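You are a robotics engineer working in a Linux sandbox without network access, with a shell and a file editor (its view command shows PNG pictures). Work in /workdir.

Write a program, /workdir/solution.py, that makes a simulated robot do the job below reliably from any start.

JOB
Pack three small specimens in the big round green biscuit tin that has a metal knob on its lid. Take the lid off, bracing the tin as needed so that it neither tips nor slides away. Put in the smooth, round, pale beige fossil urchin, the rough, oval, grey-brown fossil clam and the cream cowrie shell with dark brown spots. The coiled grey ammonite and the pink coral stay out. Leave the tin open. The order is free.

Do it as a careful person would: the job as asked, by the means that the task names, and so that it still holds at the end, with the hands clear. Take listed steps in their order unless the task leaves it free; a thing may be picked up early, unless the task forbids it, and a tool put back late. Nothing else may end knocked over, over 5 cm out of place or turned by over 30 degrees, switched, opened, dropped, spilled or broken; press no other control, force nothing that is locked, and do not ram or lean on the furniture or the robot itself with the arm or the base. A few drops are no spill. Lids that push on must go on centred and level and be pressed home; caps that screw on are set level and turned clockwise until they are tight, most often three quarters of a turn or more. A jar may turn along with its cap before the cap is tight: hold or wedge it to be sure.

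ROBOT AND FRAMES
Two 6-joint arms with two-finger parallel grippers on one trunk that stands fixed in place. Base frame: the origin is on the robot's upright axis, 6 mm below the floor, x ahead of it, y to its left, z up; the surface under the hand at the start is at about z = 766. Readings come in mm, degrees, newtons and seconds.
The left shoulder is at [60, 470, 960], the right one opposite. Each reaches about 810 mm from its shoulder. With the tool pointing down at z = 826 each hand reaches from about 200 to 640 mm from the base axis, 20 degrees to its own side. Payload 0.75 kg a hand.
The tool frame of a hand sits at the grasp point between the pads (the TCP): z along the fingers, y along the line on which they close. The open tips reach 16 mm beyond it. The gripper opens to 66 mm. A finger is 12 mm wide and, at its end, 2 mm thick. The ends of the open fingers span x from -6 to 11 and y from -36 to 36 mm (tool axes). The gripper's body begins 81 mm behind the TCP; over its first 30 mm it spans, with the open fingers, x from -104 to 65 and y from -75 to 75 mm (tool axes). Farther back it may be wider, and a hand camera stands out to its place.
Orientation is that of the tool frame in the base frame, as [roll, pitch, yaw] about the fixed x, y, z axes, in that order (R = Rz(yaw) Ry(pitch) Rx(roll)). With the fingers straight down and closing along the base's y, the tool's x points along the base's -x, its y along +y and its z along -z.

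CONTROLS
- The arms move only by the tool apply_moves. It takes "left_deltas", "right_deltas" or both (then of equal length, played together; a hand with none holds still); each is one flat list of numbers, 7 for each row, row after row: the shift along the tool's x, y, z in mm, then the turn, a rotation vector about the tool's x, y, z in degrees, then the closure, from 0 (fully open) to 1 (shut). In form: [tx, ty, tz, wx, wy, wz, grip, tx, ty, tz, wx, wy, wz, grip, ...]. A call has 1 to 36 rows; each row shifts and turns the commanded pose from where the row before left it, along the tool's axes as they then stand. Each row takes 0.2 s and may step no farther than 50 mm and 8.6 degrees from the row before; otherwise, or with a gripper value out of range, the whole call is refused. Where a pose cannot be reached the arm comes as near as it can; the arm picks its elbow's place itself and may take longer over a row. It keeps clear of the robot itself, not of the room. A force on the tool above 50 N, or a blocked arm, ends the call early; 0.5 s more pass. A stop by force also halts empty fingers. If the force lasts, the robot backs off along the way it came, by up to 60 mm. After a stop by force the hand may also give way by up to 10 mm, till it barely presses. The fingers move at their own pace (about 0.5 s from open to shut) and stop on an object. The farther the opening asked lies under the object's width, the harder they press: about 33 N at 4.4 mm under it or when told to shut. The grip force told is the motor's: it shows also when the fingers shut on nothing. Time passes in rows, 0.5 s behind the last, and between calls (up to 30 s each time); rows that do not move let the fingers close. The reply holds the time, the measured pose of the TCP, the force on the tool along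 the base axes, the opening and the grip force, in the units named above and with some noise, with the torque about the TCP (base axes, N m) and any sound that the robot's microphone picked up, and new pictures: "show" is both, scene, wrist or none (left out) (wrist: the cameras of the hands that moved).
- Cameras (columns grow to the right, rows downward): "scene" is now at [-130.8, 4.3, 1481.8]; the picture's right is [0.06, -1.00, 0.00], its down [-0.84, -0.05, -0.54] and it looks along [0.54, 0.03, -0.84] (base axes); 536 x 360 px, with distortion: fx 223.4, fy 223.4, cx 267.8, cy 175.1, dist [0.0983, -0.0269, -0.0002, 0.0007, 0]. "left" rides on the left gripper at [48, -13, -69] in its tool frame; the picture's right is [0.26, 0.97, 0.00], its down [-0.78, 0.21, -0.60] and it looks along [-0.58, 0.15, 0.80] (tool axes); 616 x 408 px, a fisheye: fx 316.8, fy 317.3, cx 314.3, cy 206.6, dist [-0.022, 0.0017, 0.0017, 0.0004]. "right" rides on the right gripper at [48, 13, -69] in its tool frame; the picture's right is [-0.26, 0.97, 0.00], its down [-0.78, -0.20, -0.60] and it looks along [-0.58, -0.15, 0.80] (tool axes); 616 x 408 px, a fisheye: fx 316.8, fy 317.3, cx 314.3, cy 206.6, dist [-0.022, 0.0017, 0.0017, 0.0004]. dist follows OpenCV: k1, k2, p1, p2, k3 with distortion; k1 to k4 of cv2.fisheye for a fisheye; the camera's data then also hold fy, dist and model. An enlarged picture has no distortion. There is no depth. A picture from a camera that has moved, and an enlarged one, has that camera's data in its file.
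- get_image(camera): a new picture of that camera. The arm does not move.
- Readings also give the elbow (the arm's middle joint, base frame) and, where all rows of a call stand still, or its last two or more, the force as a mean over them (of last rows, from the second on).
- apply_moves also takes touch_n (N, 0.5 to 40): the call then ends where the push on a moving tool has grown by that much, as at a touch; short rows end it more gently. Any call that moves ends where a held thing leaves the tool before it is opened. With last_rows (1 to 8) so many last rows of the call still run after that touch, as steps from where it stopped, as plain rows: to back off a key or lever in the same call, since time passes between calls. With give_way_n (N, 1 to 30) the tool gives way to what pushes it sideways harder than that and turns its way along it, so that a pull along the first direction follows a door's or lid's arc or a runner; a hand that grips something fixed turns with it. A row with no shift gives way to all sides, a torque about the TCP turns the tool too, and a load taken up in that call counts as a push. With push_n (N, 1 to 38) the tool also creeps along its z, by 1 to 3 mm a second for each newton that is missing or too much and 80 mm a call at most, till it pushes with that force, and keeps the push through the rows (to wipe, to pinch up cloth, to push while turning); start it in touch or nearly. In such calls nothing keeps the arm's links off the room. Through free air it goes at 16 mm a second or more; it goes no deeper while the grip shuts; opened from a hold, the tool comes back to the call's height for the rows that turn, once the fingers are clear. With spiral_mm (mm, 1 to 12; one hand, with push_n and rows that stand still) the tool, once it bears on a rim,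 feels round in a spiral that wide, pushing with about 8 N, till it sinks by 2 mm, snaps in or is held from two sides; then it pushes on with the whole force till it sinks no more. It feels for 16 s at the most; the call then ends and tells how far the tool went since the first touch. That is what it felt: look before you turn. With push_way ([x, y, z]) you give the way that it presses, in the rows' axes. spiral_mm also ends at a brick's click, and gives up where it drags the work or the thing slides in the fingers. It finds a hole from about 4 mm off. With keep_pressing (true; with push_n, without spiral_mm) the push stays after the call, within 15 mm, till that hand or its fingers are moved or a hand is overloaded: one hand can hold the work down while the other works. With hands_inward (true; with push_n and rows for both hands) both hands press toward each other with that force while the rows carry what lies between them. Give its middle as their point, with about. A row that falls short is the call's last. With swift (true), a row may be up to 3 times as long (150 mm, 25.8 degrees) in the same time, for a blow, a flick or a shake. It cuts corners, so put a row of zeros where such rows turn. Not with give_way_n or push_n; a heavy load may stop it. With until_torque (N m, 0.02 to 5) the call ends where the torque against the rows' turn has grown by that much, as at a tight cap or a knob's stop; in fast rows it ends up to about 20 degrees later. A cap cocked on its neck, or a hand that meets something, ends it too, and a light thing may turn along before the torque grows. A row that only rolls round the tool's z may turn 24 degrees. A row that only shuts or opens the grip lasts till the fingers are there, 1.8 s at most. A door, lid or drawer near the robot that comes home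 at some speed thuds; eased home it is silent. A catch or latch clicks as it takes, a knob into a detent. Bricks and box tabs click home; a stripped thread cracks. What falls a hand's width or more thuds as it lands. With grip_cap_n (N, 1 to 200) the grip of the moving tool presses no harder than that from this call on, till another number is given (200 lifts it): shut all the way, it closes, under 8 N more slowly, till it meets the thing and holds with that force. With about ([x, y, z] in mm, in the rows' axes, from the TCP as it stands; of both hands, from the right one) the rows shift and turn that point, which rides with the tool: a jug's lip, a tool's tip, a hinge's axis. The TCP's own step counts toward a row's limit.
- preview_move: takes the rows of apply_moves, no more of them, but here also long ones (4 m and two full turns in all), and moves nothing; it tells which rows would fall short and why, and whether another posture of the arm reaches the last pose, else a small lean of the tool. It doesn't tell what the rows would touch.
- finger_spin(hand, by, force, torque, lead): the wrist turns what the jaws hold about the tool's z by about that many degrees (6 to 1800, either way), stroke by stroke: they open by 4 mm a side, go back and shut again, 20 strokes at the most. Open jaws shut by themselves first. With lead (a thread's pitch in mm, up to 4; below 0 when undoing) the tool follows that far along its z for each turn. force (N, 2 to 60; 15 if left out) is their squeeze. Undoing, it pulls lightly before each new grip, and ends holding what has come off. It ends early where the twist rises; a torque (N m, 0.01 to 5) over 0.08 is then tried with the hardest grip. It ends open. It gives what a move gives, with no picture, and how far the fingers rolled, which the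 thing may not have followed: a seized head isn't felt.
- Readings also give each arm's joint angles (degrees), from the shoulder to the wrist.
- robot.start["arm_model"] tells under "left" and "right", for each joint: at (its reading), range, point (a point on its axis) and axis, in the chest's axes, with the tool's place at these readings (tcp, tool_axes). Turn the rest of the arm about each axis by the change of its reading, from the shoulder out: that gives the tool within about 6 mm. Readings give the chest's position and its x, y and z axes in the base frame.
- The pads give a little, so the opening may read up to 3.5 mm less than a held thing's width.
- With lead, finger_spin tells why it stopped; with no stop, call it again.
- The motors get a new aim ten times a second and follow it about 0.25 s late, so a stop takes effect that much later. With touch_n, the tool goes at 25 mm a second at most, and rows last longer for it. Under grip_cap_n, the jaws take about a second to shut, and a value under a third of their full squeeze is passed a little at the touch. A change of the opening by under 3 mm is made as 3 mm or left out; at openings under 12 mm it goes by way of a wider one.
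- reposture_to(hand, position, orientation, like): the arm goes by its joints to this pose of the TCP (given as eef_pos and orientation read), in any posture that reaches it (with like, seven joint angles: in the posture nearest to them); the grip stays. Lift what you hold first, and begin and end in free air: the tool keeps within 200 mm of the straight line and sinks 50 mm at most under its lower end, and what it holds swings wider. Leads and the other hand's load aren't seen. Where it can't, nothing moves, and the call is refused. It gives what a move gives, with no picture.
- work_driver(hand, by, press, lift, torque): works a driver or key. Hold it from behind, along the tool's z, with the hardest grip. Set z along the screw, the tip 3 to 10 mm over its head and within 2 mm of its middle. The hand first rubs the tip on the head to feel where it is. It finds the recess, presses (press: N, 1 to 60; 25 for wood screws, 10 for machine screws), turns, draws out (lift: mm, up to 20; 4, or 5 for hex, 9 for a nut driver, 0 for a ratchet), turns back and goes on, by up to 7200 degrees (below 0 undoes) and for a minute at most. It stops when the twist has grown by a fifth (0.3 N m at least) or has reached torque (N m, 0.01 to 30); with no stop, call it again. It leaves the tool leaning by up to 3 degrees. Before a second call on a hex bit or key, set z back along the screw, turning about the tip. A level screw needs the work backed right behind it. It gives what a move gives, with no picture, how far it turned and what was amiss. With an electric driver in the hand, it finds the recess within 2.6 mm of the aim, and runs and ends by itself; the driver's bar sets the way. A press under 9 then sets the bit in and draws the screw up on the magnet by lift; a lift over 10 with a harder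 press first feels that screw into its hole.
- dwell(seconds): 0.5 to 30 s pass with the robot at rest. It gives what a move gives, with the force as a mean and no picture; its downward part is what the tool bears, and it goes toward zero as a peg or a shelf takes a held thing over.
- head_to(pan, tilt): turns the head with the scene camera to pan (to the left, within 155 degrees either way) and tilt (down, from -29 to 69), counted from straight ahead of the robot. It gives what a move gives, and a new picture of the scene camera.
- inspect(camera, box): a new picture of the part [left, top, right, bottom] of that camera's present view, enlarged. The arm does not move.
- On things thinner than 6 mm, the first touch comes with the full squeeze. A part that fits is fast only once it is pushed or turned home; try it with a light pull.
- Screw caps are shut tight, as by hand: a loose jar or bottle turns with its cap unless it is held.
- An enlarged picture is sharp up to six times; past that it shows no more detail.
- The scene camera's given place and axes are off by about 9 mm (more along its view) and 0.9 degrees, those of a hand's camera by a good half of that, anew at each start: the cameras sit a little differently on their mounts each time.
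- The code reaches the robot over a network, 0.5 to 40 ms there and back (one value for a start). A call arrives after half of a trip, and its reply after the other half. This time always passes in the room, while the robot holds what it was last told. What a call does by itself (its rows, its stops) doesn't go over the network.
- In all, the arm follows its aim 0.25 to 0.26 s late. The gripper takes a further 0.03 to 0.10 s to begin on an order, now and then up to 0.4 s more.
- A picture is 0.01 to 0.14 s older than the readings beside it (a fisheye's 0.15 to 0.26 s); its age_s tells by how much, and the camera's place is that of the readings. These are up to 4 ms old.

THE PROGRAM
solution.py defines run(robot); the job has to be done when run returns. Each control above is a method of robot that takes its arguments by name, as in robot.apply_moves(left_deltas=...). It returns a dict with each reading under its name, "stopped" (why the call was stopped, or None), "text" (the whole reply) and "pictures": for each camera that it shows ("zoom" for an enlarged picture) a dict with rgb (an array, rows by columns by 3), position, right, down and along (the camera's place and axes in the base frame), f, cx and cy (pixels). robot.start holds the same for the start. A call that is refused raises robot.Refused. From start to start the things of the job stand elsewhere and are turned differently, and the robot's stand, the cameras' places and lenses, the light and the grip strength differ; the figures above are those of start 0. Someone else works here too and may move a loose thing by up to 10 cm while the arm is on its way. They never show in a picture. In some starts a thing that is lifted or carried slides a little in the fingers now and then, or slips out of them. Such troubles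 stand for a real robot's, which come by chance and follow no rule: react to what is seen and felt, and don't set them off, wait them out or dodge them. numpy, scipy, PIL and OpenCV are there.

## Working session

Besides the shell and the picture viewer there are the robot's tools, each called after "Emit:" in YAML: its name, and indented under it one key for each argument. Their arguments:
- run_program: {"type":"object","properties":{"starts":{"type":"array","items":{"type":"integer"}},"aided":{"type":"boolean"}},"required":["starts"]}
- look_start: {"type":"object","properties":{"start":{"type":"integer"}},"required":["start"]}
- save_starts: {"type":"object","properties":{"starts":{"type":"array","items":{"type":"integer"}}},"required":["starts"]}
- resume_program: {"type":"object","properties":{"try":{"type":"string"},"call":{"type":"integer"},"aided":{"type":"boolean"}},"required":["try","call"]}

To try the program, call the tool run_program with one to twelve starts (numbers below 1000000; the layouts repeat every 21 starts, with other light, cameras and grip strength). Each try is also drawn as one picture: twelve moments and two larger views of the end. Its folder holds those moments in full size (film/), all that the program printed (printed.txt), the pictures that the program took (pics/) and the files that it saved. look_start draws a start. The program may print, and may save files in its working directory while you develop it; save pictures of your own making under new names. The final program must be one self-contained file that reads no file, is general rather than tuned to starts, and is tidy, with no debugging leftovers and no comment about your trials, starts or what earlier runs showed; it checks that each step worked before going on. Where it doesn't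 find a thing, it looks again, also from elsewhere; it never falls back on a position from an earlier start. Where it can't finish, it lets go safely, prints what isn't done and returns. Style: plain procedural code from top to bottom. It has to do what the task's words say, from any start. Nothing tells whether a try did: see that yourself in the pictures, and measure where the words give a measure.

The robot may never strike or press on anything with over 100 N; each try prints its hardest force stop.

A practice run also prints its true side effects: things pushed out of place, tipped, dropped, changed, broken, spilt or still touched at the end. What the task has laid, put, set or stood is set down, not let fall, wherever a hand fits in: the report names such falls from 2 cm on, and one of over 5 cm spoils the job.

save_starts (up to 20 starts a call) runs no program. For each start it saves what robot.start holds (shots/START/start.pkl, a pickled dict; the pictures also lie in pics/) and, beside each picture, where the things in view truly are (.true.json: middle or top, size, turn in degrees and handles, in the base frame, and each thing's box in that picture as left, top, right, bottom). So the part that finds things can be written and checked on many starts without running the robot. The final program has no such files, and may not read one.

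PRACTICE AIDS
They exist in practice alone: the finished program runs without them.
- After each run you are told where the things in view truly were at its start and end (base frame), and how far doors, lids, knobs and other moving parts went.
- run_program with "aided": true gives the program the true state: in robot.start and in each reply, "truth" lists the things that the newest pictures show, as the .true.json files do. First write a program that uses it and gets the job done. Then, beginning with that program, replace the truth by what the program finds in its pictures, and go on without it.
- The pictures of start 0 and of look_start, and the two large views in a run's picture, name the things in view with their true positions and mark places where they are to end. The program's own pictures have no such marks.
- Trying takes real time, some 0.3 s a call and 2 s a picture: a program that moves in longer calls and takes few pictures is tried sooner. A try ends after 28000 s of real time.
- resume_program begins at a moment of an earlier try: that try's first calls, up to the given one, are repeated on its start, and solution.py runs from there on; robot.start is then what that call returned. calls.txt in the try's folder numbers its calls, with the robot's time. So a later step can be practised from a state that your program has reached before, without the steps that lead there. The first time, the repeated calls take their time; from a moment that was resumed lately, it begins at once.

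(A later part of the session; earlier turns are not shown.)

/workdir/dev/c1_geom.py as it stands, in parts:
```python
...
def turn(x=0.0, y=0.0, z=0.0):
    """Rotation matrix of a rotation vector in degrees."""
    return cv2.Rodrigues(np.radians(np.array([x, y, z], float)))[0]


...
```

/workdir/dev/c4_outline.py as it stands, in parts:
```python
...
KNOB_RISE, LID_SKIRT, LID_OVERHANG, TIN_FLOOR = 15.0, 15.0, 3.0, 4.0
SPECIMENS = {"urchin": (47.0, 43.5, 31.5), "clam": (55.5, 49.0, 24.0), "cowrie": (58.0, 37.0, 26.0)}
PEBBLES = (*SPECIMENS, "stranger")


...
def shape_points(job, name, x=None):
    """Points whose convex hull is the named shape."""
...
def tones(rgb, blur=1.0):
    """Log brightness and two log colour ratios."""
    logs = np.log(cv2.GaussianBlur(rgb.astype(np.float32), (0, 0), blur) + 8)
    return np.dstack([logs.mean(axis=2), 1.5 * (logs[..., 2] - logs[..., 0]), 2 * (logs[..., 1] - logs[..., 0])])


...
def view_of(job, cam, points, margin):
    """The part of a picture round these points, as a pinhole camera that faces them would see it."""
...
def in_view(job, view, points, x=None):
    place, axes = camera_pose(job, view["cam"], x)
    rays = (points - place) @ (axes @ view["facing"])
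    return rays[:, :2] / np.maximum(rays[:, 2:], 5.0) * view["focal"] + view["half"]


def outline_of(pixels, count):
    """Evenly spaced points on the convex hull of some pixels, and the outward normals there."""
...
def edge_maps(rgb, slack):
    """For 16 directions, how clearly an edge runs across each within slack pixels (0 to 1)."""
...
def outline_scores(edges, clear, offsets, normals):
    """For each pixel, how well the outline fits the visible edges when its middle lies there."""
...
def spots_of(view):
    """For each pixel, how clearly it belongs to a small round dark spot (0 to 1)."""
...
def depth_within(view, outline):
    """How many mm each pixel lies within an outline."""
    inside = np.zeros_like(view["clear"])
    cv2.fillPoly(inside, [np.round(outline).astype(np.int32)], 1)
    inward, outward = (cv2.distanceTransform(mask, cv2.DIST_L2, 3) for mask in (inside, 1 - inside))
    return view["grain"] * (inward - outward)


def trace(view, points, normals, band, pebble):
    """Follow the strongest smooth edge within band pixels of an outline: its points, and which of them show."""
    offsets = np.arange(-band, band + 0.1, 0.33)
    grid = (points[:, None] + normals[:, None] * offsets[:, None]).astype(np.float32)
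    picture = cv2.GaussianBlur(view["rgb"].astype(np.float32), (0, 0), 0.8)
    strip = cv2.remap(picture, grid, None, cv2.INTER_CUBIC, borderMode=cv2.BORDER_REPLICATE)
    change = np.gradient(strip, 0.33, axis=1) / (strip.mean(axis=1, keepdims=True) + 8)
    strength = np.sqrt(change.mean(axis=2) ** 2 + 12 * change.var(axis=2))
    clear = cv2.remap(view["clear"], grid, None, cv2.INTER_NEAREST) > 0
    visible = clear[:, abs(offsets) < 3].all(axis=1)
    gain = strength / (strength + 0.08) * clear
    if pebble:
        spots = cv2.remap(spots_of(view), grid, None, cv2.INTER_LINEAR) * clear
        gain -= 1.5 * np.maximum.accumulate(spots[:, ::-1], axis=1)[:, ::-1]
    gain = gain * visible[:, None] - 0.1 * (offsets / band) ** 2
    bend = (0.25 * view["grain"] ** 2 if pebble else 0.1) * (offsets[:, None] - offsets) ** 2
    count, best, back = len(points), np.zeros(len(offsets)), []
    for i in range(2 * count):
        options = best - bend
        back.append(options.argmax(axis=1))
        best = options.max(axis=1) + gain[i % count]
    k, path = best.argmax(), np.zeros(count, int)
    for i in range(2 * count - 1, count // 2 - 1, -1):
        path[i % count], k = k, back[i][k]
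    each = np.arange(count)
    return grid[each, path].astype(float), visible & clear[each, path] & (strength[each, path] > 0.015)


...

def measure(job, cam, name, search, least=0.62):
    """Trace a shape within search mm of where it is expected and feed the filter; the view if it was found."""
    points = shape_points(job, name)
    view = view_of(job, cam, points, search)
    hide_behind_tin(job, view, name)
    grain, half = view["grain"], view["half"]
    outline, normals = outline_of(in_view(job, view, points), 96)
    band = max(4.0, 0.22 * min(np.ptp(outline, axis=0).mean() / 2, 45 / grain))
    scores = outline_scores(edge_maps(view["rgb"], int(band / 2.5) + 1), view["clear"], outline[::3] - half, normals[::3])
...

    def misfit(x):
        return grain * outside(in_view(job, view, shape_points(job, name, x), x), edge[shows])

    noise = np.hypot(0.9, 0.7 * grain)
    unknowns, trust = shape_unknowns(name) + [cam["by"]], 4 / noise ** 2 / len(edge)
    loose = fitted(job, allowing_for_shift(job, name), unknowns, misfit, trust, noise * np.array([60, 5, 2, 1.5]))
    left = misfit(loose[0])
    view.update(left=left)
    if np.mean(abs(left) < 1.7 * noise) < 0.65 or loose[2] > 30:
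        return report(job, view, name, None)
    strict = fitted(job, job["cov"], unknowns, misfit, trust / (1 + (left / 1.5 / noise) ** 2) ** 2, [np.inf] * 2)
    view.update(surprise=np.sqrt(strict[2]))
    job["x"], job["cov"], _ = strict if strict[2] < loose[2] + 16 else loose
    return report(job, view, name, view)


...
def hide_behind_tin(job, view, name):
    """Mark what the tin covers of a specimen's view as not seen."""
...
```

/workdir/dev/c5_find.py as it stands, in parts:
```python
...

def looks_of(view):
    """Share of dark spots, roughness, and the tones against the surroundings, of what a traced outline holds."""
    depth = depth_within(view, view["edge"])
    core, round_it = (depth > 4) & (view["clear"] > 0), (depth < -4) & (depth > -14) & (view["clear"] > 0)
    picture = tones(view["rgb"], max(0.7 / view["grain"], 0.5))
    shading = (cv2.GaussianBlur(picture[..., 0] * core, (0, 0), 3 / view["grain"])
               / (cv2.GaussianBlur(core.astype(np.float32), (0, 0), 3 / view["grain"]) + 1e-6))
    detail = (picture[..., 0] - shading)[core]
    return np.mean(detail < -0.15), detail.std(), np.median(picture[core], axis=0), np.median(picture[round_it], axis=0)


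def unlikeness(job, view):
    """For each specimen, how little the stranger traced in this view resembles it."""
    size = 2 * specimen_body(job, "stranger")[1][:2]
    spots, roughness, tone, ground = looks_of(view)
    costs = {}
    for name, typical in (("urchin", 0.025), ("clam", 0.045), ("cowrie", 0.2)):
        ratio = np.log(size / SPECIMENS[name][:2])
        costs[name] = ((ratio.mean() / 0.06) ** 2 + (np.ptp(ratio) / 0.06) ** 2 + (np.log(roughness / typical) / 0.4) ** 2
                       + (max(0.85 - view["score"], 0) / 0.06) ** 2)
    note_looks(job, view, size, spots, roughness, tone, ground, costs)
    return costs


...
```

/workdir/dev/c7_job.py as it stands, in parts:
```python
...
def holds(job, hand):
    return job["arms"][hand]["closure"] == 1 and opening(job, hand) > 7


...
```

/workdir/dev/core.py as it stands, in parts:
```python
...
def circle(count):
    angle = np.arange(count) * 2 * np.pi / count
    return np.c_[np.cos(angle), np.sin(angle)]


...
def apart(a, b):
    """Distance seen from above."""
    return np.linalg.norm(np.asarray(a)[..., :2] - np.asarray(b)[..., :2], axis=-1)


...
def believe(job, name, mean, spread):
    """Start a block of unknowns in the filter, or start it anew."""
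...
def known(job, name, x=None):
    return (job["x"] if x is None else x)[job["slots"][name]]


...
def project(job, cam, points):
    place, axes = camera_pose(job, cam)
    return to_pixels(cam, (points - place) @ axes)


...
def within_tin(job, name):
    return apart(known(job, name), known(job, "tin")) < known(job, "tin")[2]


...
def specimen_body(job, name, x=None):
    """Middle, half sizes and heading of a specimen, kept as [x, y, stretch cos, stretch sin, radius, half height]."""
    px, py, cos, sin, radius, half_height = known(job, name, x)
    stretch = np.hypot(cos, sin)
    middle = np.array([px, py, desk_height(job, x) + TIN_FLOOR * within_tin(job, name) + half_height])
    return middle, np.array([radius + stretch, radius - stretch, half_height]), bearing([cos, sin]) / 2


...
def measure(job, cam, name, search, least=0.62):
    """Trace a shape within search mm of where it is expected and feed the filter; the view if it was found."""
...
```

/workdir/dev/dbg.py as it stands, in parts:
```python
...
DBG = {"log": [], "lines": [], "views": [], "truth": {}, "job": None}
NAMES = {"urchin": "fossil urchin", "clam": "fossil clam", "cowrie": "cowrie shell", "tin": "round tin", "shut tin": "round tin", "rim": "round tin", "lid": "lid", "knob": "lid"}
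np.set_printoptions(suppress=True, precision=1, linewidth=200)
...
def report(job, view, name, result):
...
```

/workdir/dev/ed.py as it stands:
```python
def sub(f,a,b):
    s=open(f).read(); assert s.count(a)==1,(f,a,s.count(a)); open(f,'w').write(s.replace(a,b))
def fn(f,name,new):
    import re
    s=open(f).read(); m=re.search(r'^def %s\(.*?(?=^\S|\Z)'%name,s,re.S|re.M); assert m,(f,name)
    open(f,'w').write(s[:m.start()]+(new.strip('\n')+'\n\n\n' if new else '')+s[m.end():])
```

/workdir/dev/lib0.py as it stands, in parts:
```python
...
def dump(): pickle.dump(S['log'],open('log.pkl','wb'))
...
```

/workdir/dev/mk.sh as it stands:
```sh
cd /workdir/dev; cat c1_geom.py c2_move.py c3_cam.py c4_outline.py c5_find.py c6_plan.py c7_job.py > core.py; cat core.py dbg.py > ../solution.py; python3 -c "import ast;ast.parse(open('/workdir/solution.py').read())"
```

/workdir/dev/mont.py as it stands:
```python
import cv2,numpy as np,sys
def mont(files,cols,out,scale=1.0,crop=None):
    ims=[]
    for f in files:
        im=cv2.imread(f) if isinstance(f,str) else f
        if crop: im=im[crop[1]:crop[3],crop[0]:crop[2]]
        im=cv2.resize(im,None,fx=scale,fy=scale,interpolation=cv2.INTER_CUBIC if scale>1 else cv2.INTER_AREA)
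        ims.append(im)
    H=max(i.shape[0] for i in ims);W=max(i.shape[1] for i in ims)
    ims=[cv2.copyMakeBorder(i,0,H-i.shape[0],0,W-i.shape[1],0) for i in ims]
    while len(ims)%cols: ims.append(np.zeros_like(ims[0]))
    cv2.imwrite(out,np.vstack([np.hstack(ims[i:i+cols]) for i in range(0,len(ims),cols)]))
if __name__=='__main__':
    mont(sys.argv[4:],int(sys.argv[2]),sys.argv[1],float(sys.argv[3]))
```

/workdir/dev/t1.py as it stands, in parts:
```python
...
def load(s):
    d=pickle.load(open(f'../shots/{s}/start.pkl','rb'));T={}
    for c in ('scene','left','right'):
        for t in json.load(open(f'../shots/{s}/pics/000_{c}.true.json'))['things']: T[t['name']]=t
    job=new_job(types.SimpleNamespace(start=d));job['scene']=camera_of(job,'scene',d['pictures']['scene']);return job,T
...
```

View /tmp/a.png

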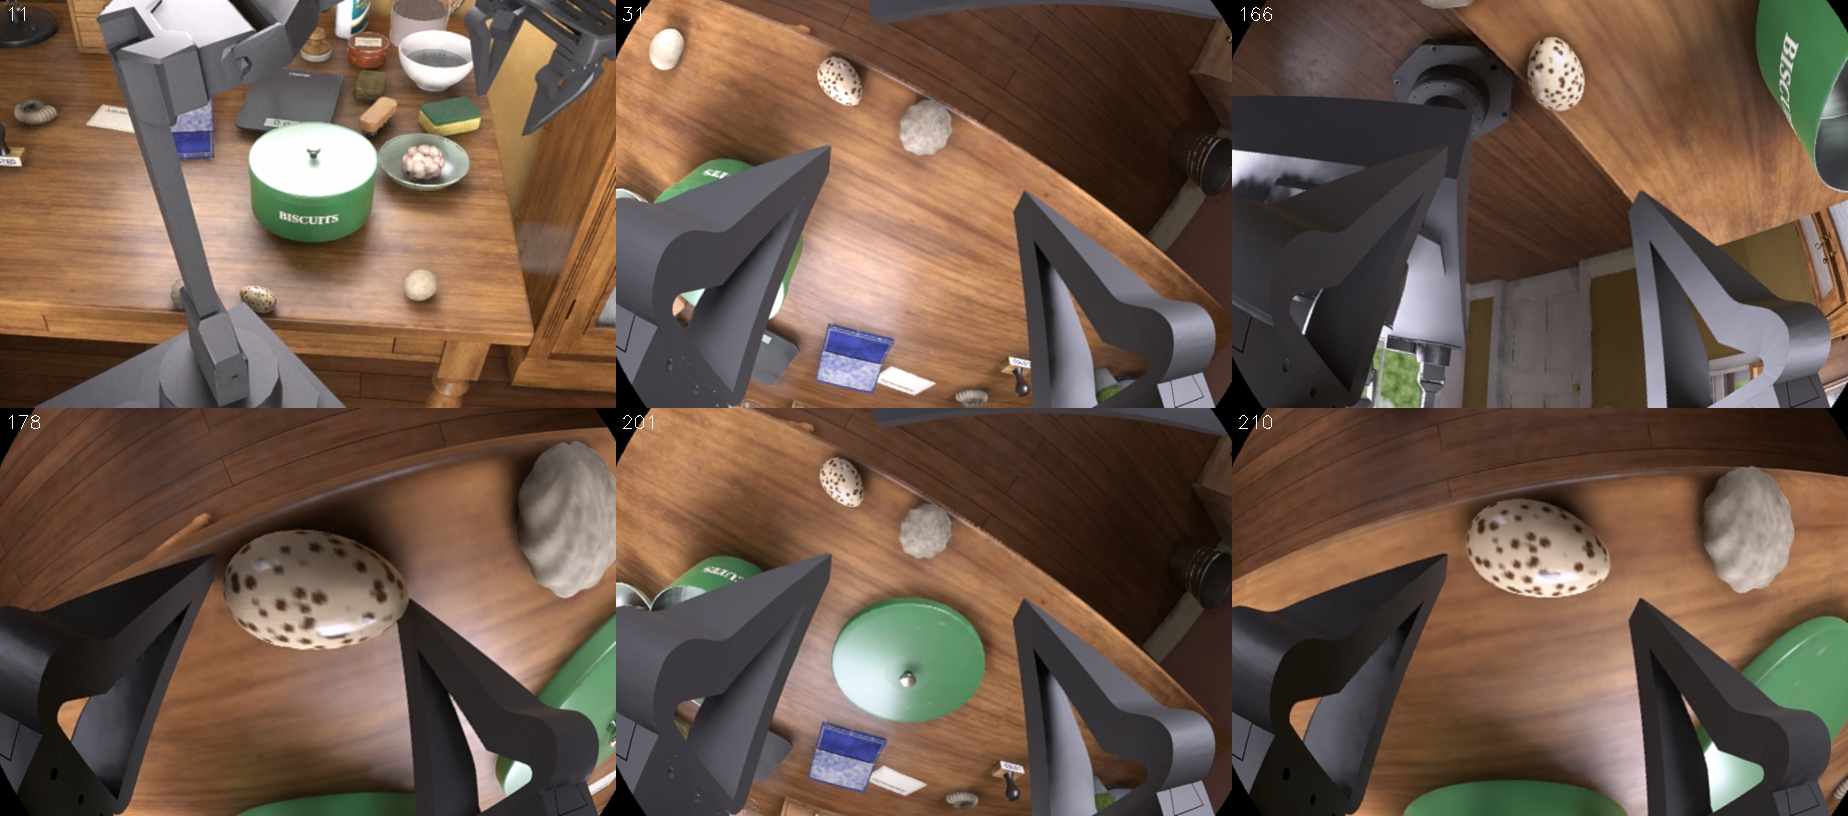

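```bash
cd /workdir; cat > dev/t4.py <<'E'
import sys, pickle, glob; sys.path.insert(0,'/workdir/dev')
from core import *
from mont import mont
M=pickle.load(open('/workdir/runs/009_start18/meas.pkl','rb'))
job=M[-1]['job']
cams={m['call']:m['cam'] for m in M if 'cam' in m}
sc=[m for m in M if m['name']=='desk'][0]['cams'][0]
print({k:c['by'][0] for k,c in cams.items() if c['by']!='scene'}.keys())
ims=[]
X,Y,Z,Z0=map(float,sys.argv[1:5])
for c in (sc,cams[31],cams[166],cams[169]):
    im=c['rgb'][...,::-1].copy(); im=(255*(im/255)**.6).astype(np.uint8); k=900/im.shape[1]; im=cv2.resize(im,(900,600))
    for z,col in ((Z,(0,0,255)),(Z0,(0,255,0))):
        pts=np.array([(X-t,Y,z) for t in range(0,300,10)]+[(X,Y-t,z) for t in range(0,400,10)])
        for p in project(job,c,pts): cv2.circle(im,tuple(int(v) for v in (p+.5)*k),1,col,-1)
    ims.append(im)
mont(ims,2,'/tmp/a.png',.8)
E
python3 dev/t4.py 190 630 835 815
```

```text
dict_keys([27, 31, 33, 35, 37, 39, 41, 64, 67, 69, 71, 73, 78, 95, 97, 99, 120, 142, 164, 166, 169, 171, 173, 178, 199, 201, 203, 206, 208, 210])
```

View /tmp/a.png

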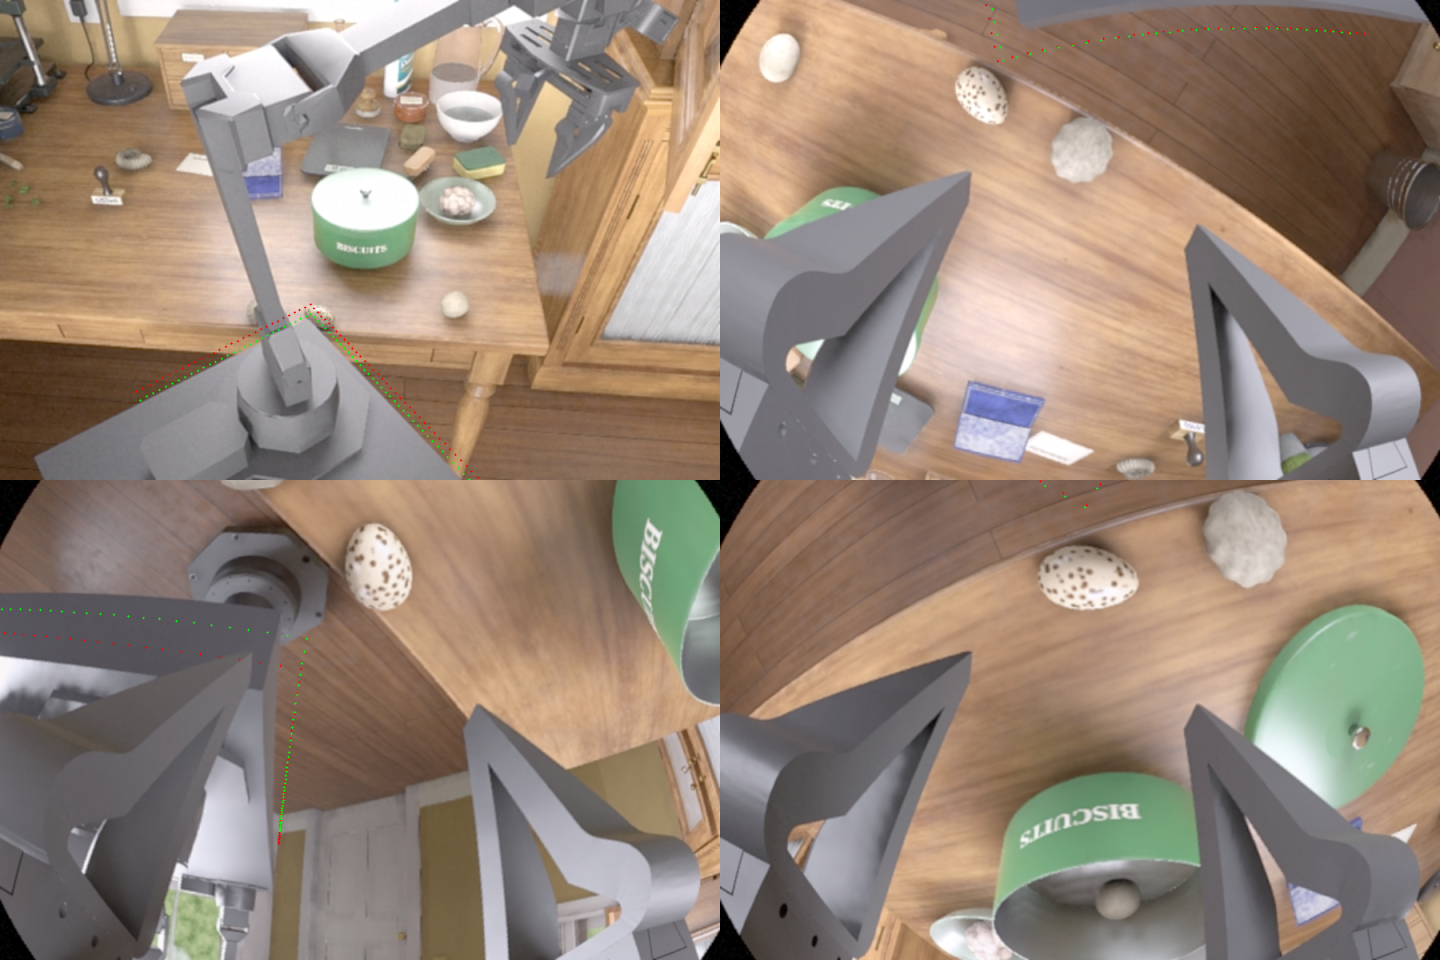

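```bash
cd /workdir; cat >> dev/t4.py <<'E'
from scipy.optimize import least_squares
def px(c,u,v): return np.array([u,v])/.8/(900/c['rgb'].shape[1])
obs=[(sc,303,320,2),(cams[31],305,25,3),(cams[166],279,132,3),(cams[166],264,210,2)]
r=least_squares(lambda p:np.concatenate([project(job,c,np.array([p[0],p[1],p[k]]))-px(c,u,v) for c,u,v,k in obs]),[180,620,835,800]);print(r.x,r.fun.round(1))
E
python3 dev/t4.py 190 630 835 815 | tail -1
cat > dev/off.py <<'E'
import sys, pickle, glob, copy; sys.path.insert(0,'/workdir/dev')
import core
from core import *
from mont import mont
np.set_printoptions(suppress=True, precision=2, linewidth=200)
LAST={}
def _rep(job,view,name,result): LAST['view']=view; return result
core.report=_rep; core.say=lambda *a:None; core.note_looks=lambda *a:None; core.note_room=lambda *a:None
NAMES = {"urchin": "fossil urchin", "clam": "fossil clam", "cowrie": "cowrie shell"}
def thumb(view,text,size=130):
    im=view['rgb'][...,::-1].copy(); im[view['clear']==0]//=2; k=size/im.shape[0]; im=cv2.resize(im,(size,size),interpolation=cv2.INTER_AREA)
    for p,s in zip(view['edge'],view['shows']):
        if s: cv2.circle(im,tuple(int(v) for v in (p+.5)*k),0,(0,0,255),-1)
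    for i,t in enumerate(text.split('\n')): cv2.putText(im,t,(1,10+i*(size-14)),0,.36,(255,255,255))
    return im
E
cat > dev/t5.py <<'E'
from off import *
out=[]
for d in sorted(sum([glob.glob('/workdir/runs/%s_start*'%p) for p in sys.argv[1:]],[])):
    M=pickle.load(open(d+'/meas.pkl','rb'))
    for m in M:
        if m['name']!='stranger' or m['search']!=10: continue
        job=m['job']; guess=known(job,'stranger')
        for search in (10,3):
            believe(job,'stranger',guess,[30,30,5,5,5,1.5]); ok=measure(job,m['cam'],'stranger',search); guess=known(job,'stranger')
        v=LAST['view']; T=m['truth']; off=known(job,'tin')[:2]-T['round tin']['centre'][:2]
        lab=next((n for n,t in NAMES.items() if t in T and apart(guess[:2]-off,T[t]['centre'])<18),None)
        if ok or lab: out.append(dict(run=d[-11:],call=m['call'],by=m['cam']['by'],lab=lab,ok=bool(ok),view={k:x for k,x in v.items() if k!='cam'},size=2*specimen_body(job,'stranger')[1],true=T[NAMES[lab]]['size'] if lab else None,intin=within_tin(job,'stranger'),dist=apart(guess,known(job,'tin'))))
pickle.dump(out,open('/tmp/str_%s.pkl'%sys.argv[1],'wb'))
print(len(out),sum(bool(o['lab']) for o in out),[(o['run'],o['call'],o['lab']) for o in out if not o['ok']])
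out=[o for o in out if o['lab'] or (o['view']['score']>.7 and o['view']['shows'].mean()>.7 and 40<o['size'][0]<72 and 30<o['size'][1]<60)]
out.sort(key=lambda o:(o['lab'] or 'z',-o['view']['score']))
mont([thumb(o['view'],'%s %s %.2f\n%.0fx%.0f %s'%(o['run'].split('t')[-1],o['call'],o['view']['score'],*o['size'][:2],'%.0fx%.0f'%tuple(o['true'][:2]) if o['lab'] else '')) for o in out[:112]],14,'/tmp/a.png',1)
E
time python3 dev/t5.py 009
```

```text
[171.50974756 605.23889552 832.97223893 773.08047068] [ 4.5 -0.5  2.3  1.   1.8  0.9 -1.4 -0.4]
317 77 [('/009_start2', 117, 'urchin'), ('/009_start2', 176, 'urchin'), ('/009_start2', 182, 'cowrie')]
real	0m25.203s
user	0m23.643s
sys	0m0.298s
```

View /tmp/a.png

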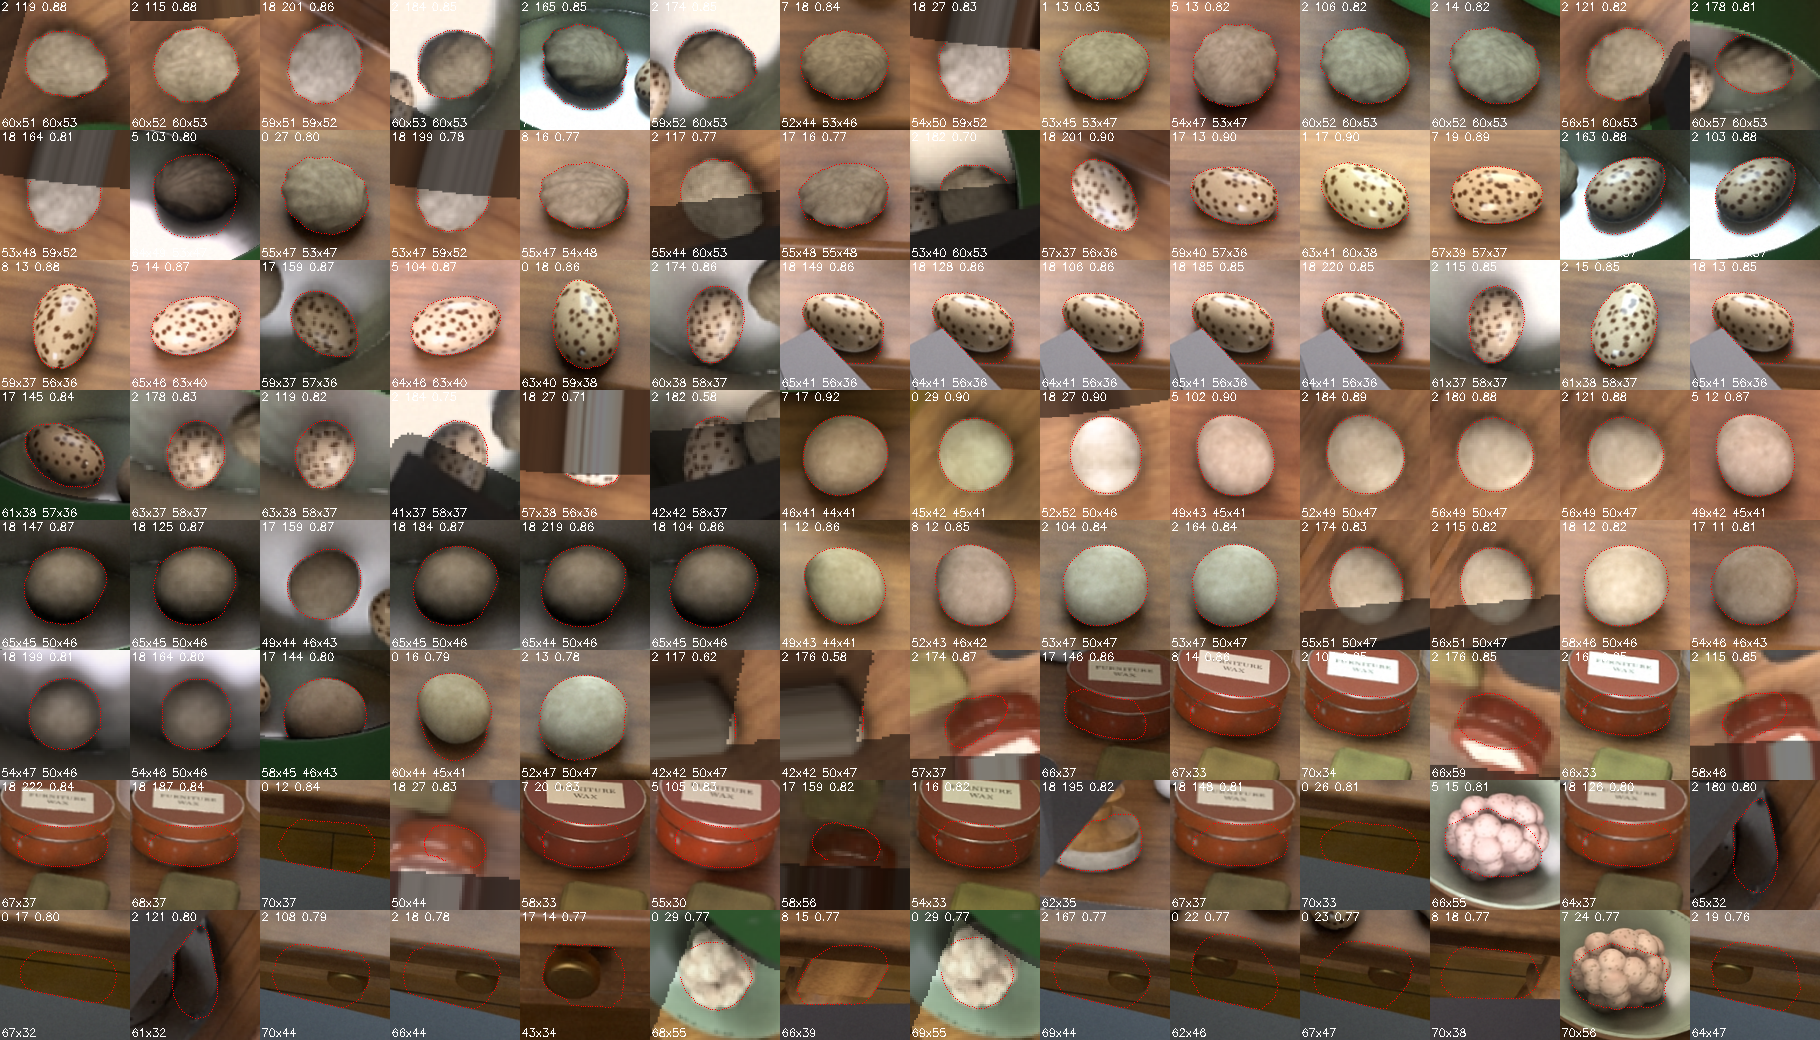

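```bash
cd /workdir/dev; python3 - <<'E'
from ed import *
s=open('c4_outline.py').read()
a=s.index('def measure('); b=s.index('    def misfit(x):')
s=s[:a]+'''def locate(job, cam, name, search):
    """The view of a shape, with the place within search mm where its outline meets most edges, and how well."""
    points = shape_points(job, name)
    view = view_of(job, cam, points, search)
    hide_behind_tin(job, view, name)
    grain, half = view["grain"], view["half"]
    outline, normals = outline_of(in_view(job, view, points), 96)
    band = max(4.0, 0.22 * min(np.ptp(outline, axis=0).mean() / 2, 45 / grain))
    edges = edge_maps(view["rgb"], int(band / 3.5) + 1)
    scores = outline_scores(edges, view["clear"], outline[::3] - half, normals[::3])
    scores[np.hypot(*(np.indices(scores.shape) - half)) > search / grain + 1] = 0
    _, score, _, best = cv2.minMaxLoc(scores)
    return dict(view, score=score, outline=outline + best - half, normals=normals, band=band)


def measure(job, cam, name, search, least=0.62):
    """Trace a shape within search mm of where it is expected and feed the filter; the view if it was found."""
    view = locate(job, cam, name, search)
    edge, shows = trace(view, name == "cowrie")
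    view.update(edge=edge, shows=shows)
    grain = view["grain"]
    if view["score"] < least or shows.mean() < 0.3:
        return report(job, view, name, None)

'''+s[b:]
s=s.replace('def trace(view, points, normals, band, pebble):','def trace(view, spotted):').replace('''within band pixels of an outline: its points, and which of them show."""
''','''near a located outline: its points, and which of them show."""
    points, normals, band = view["outline"], view["normals"], view["band"]
''').replace('    if pebble:\n','    if spotted:\n').replace('(0.25 * view["grain"] ** 2 if pebble else 0.1)','min(0.3 * view["grain"] ** 2, 0.12)')
s=s.replace('''    clear = cv2.remap(view["clear"], grid, None, cv2.INTER_NEAREST) > 0
''','''    strength = np.maximum(strength - 0.6 * cv2.blur(strength, (31, 1)), 0)
    clear = cv2.remap(view["clear"], grid, None, cv2.INTER_NEAREST) > 0
''').replace('strength / (strength + 0.08)','strength / (strength + 0.05)').replace('strength[each, path] > 0.015','strength[each, path] > 0.008')
s=s.replace('view.update(surprise=np.sqrt(strict[2]))','view.update(surprise=np.sqrt(strict[2]), cost=strict[2])')
s=s.replace('PEBBLES = (*SPECIMENS, "stranger")\n','').replace('PEBBLES','SPECIMENS')
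open('c4_outline.py','w').write(s)
sub('c7_job.py','PEBBLES','SPECIMENS')
fn('c5_find.py','looks_of','''
def suppose(job, name, place, heading):
    """Start the filter on a specimen of the usual size that lies about here."""
    length, width, height = SPECIMENS[name]
    stretch = (length - width) / 4
    believe(job, name, [*place[:2], *(stretch * turn(z=2 * heading)[:2, 0]), (length + width) / 4, height / 2],
            [30, 30, 0.8 + stretch / 6, 0.8 + stretch / 6, 1.2, 0.6])


def try_as(job, cam, name, place):
    """Fit a specimen's shape to what lies at a place; the view if it can be traced."""
    scores = {}
    for heading in range(0, 180, {"urchin": 90, "clam": 45, "cowrie": 20}[name]):
        suppose(job, name, place, heading)
        scores[heading] = locate(job, cam, name, 14)["score"]
    suppose(job, name, place, max(scores, key=scores.get))
    return measure(job, cam, name, 14)


def looks_of(view):
    """Share of dark spots, roughness of face and outline, and hue, of what a traced outline holds."""
    core = (depth_within(view, view["edge"]) > 4) & (view["clear"] > 0)
    picture = tones(view["rgb"], max(0.9 / view["grain"], 0.6))
    detail = picture[..., 0] - cv2.GaussianBlur(picture[..., 0], (0, 0), 1.5 / view["grain"])
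    ripple = np.convolve(view["left"], [-1, -1, 0, 1, 2, 1, 0, -1, -1], "valid") / 4
    roughness = np.median(abs(detail[core] - np.median(detail[core])))
    return spots_of(view)[core].mean(), roughness, np.median(abs(ripple)), np.median(picture[core], axis=0)[1:]
''')
E
bash mk.sh; cat > t5.py <<'E'
from off import *
out=[]
for d in sorted(sum([glob.glob('/workdir/runs/%s_start*'%p) for p in sys.argv[1:]],[])):
    M=pickle.load(open(d+'/meas.pkl','rb')); seen=[]
    for m in M:
        if not ((m['name']=='stranger' and m['search']==10) or (m['name']=='urchin' and m['search']==14)): continue
        guess=known(m['job'],m['name'])[:2]; key=np.r_[guess,m['cam'].get('joints',np.zeros(6))]
        if any(np.linalg.norm(key-k)<12 for k in seen): continue
        seen.append(key)
        T=m['truth']; off=known(m['job'],'tin')[:2]-T['round tin']['centre'][:2]
        lab=next((n for n,t in NAMES.items() if t in T and apart(guess[:2]-off,T[t]['centre'])<18),None)
        for name in SPECIMENS:
            job=copy.deepcopy(m['job']); ok=try_as(job,m['cam'],name,guess); v=LAST['view']
            if ok or lab==name: out.append(dict(run=d[-11:].strip('/').replace('start',''),call=m['call'],by=m['cam']['by'],lab=lab,name=name,ok=bool(ok),view={k:x for k,x in v.items() if k!='cam'},size=2*specimen_body(job,name)[1],true=T[NAMES[lab]]['size'] if lab else None,intin=within_tin(job,name),dist=apart(guess,known(job,'tin'))))
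pickle.dump(out,open('/tmp/str_%s.pkl'%sys.argv[1],'wb'))
print(len(out),[(o['run'],o['call'],o['lab'],round(o['view']['shows'].mean(),2)) for o in out if not o['ok']])
E
cat > t6.py <<'E'
from off import *
out=sum([pickle.load(open(f,'rb')) for f in sorted(glob.glob('/tmp/str_*.pkl'))],[])
out=[o for o in out if o['ok'] and o['view']['shows'].mean()>.7]
for o in out:
    s,r,p,h=looks_of(o['view']); o['f']=[o['view']['score'],o['view']['cost'],100*s,1000*r,10*p,*h,np.mean(abs(o['view']['left']))]
print('score cost spots rough ripple hueB hueG res')
for name in SPECIMENS:
    for lab in (*SPECIMENS,None):
        F=np.array([o['f'] for o in out if o['name']==name and o['lab']==lab])
        if len(F) and (lab in (name,None) or 'cowrie' not in (name,lab)): print(name,'on',lab,len(F),' | '.join('%.2f %.2f %.2f'%tuple(np.percentile(c,[0,50,100])) for c in F.T))
    print(' size err',*[np.median([o['size']-o['true'] for o in out if o['name']==name==o['lab'] and (o['by']=='scene')==b],axis=0) for b in (True,False)])
E
time python3 t5.py 009; python3 t6.py
```

```text
513 [('009_18', 27, 'cowrie', np.float64(0.28)), ('009_2', 117, 'urchin', np.float64(0.2)), ('009_2', 182, 'cowrie', np.float64(0.16))]
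score cost spots rough ripple hueB hueG res
urchin on urchin 17 0.72 0.84 0.90 | 0.41 1.75 3.66 | 0.00 0.03 0.11 | 4.15 6.29 9.14 | 0.78 1.20 2.31 | -0.61 -0.40 -0.18 | -0.32 -0.22 0.01 | 0.24 0.35 0.93
urchin on clam 17 0.65 0.73 0.81 | 0.76 2.07 3.77 | 0.12 0.26 0.62 | 8.36 11.24 16.17 | 1.96 3.60 7.00 | -0.57 -0.41 -0.18 | -0.30 -0.22 0.03 | 0.33 0.84 1.43
urchin on None 83 0.62 0.67 0.83 | 1.21 2.09 4.43 | 0.00 0.05 4.72 | 1.82 14.08 42.04 | 2.89 4.57 8.32 | -2.31 -1.33 0.14 | -1.65 -0.62 0.13 | 0.46 1.10 3.22
 size err [1.67 1.41 0.83] [-0.27  0.28 -1.33]
clam on urchin 17 0.71 0.80 0.89 | 0.64 2.65 5.28 | 0.00 0.03 0.10 | 4.10 6.32 10.60 | 0.91 1.32 2.14 | -0.61 -0.40 -0.18 | -0.32 -0.21 0.01 | 0.18 0.44 0.89
clam on clam 16 0.75 0.80 0.86 | 0.74 1.63 2.70 | 0.11 0.26 0.73 | 8.62 11.65 16.51 | 2.15 3.59 4.81 | -0.57 -0.42 -0.19 | -0.30 -0.22 0.02 | 0.28 0.50 0.88
clam on None 92 0.62 0.69 0.87 | 1.18 2.06 6.23 | 0.00 0.12 6.15 | 1.35 15.21 49.72 | 2.28 4.58 8.73 | -2.23 -1.17 0.14 | -1.65 -0.53 0.14 | 0.59 0.99 2.45
 size err [0.91 0.63 0.93] [-2.37 -2.12 -1.89]
cowrie on cowrie 14 0.81 0.86 0.89 | 0.67 1.32 3.43 | 8.92 11.06 13.83 | 24.65 30.96 40.72 | 1.29 1.74 2.90 | -0.67 -0.50 -0.28 | -0.40 -0.31 -0.09 | 0.38 0.47 0.76
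cowrie on None 125 0.62 0.70 0.87 | 0.93 1.73 4.45 | 0.00 0.07 6.72 | 1.75 13.30 45.36 | 2.05 3.84 8.53 | -2.27 -1.06 0.13 | -1.64 -0.49 0.15 | 0.56 1.12 3.35
 size err [1.12 1.86 0.57] [1.29 0.79 0.57]
real	0m52.294s
user	0m50.103s
sys	0m1.175s
```

```bash
cd /workdir/dev; python3 - <<'E'
from ed import *
fn('c5_find.py','unlikeness','''
def unlikeness(view, name):
    """How little what was traced in this view looks like the named specimen."""
    spots, roughness, ripple, (blueness, greenness) = looks_of(view)
    texture = np.log(np.array([spots + 0.005, roughness + 1e-4, ripple + 1e-4]) / TEXTURES[name]) / [0.25, 0.3, 0.3]
    hue = [(greenness + 0.22) / 0.15, (blueness - greenness + 0.2) / 0.08]
    fit = [max(0.82 - view["score"], 0) / 0.05, max(np.log(np.mean(abs(view["left"])) / 0.5), 0) / 0.35]
    return np.sum(np.r_[texture, hue, fit] ** 2) + view["cost"]
''')
sub('c4_outline.py','"cowrie": (58.0, 37.0, 26.0)}\n','''"cowrie": (58.0, 37.0, 26.0)}
TEXTURES = {"urchin": (0.0053, 0.0063, 0.12), "clam": (0.008, 0.0117, 0.34), "cowrie": (0.115, 0.031, 0.18)}
''')
E
bash mk.sh; cat > t7.py <<'E'
from off import *
out=sum([pickle.load(open(f,'rb')) for f in sorted(glob.glob('/tmp/str_*.pkl'))],[])
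out=[o for o in out if o['ok'] and o['view']['shows'].mean()>.7]
G={}
for o in out:
    o['c']=unlikeness(o['view'],o['name']); G.setdefault((o['run'],o['call'],o['lab'],round(o['dist']/30) if not o['lab'] else 0),[]).append(o)
best=[min(g,key=lambda o:o['c']) for g in G.values()]
pos=sorted([o for o in best if o['lab']],key=lambda o:-o['c']); neg=sorted([o for o in best if not o['lab']],key=lambda o:o['c'])
print('pos',len(pos),np.percentile([o['c'] for o in pos],[50,90,100]),'wrong',[(o['run'],o['call'],o['lab'],o['name'],round(o['c'])) for o in pos if o['lab']!=o['name']])
print('margin',sorted(round(min([o['c'] for o in g if o['name']!=o['lab']]+[99])-min([o['c'] for o in g if o['name']==o['lab']]+[99])) for g in G.values() if g[0]['lab'])[:12])
mont([thumb(o['view'],'%s %s %s\n%.0f d%.0f'%(o['run'],o['call'],o['name'],o['c'],o['dist'])) for o in pos[:12]+neg[:24]],12,'/tmp/a.png',1)
E
python3 t7.py
```

```text
pos 48 [ 4.25  7.92 19.44] wrong [('009_18', 27, 'clam', 'urchin', 19)]
margin [-80, 3, 6, 8, 13, 13, 13, 14, 16, 17, 18, 19]
```

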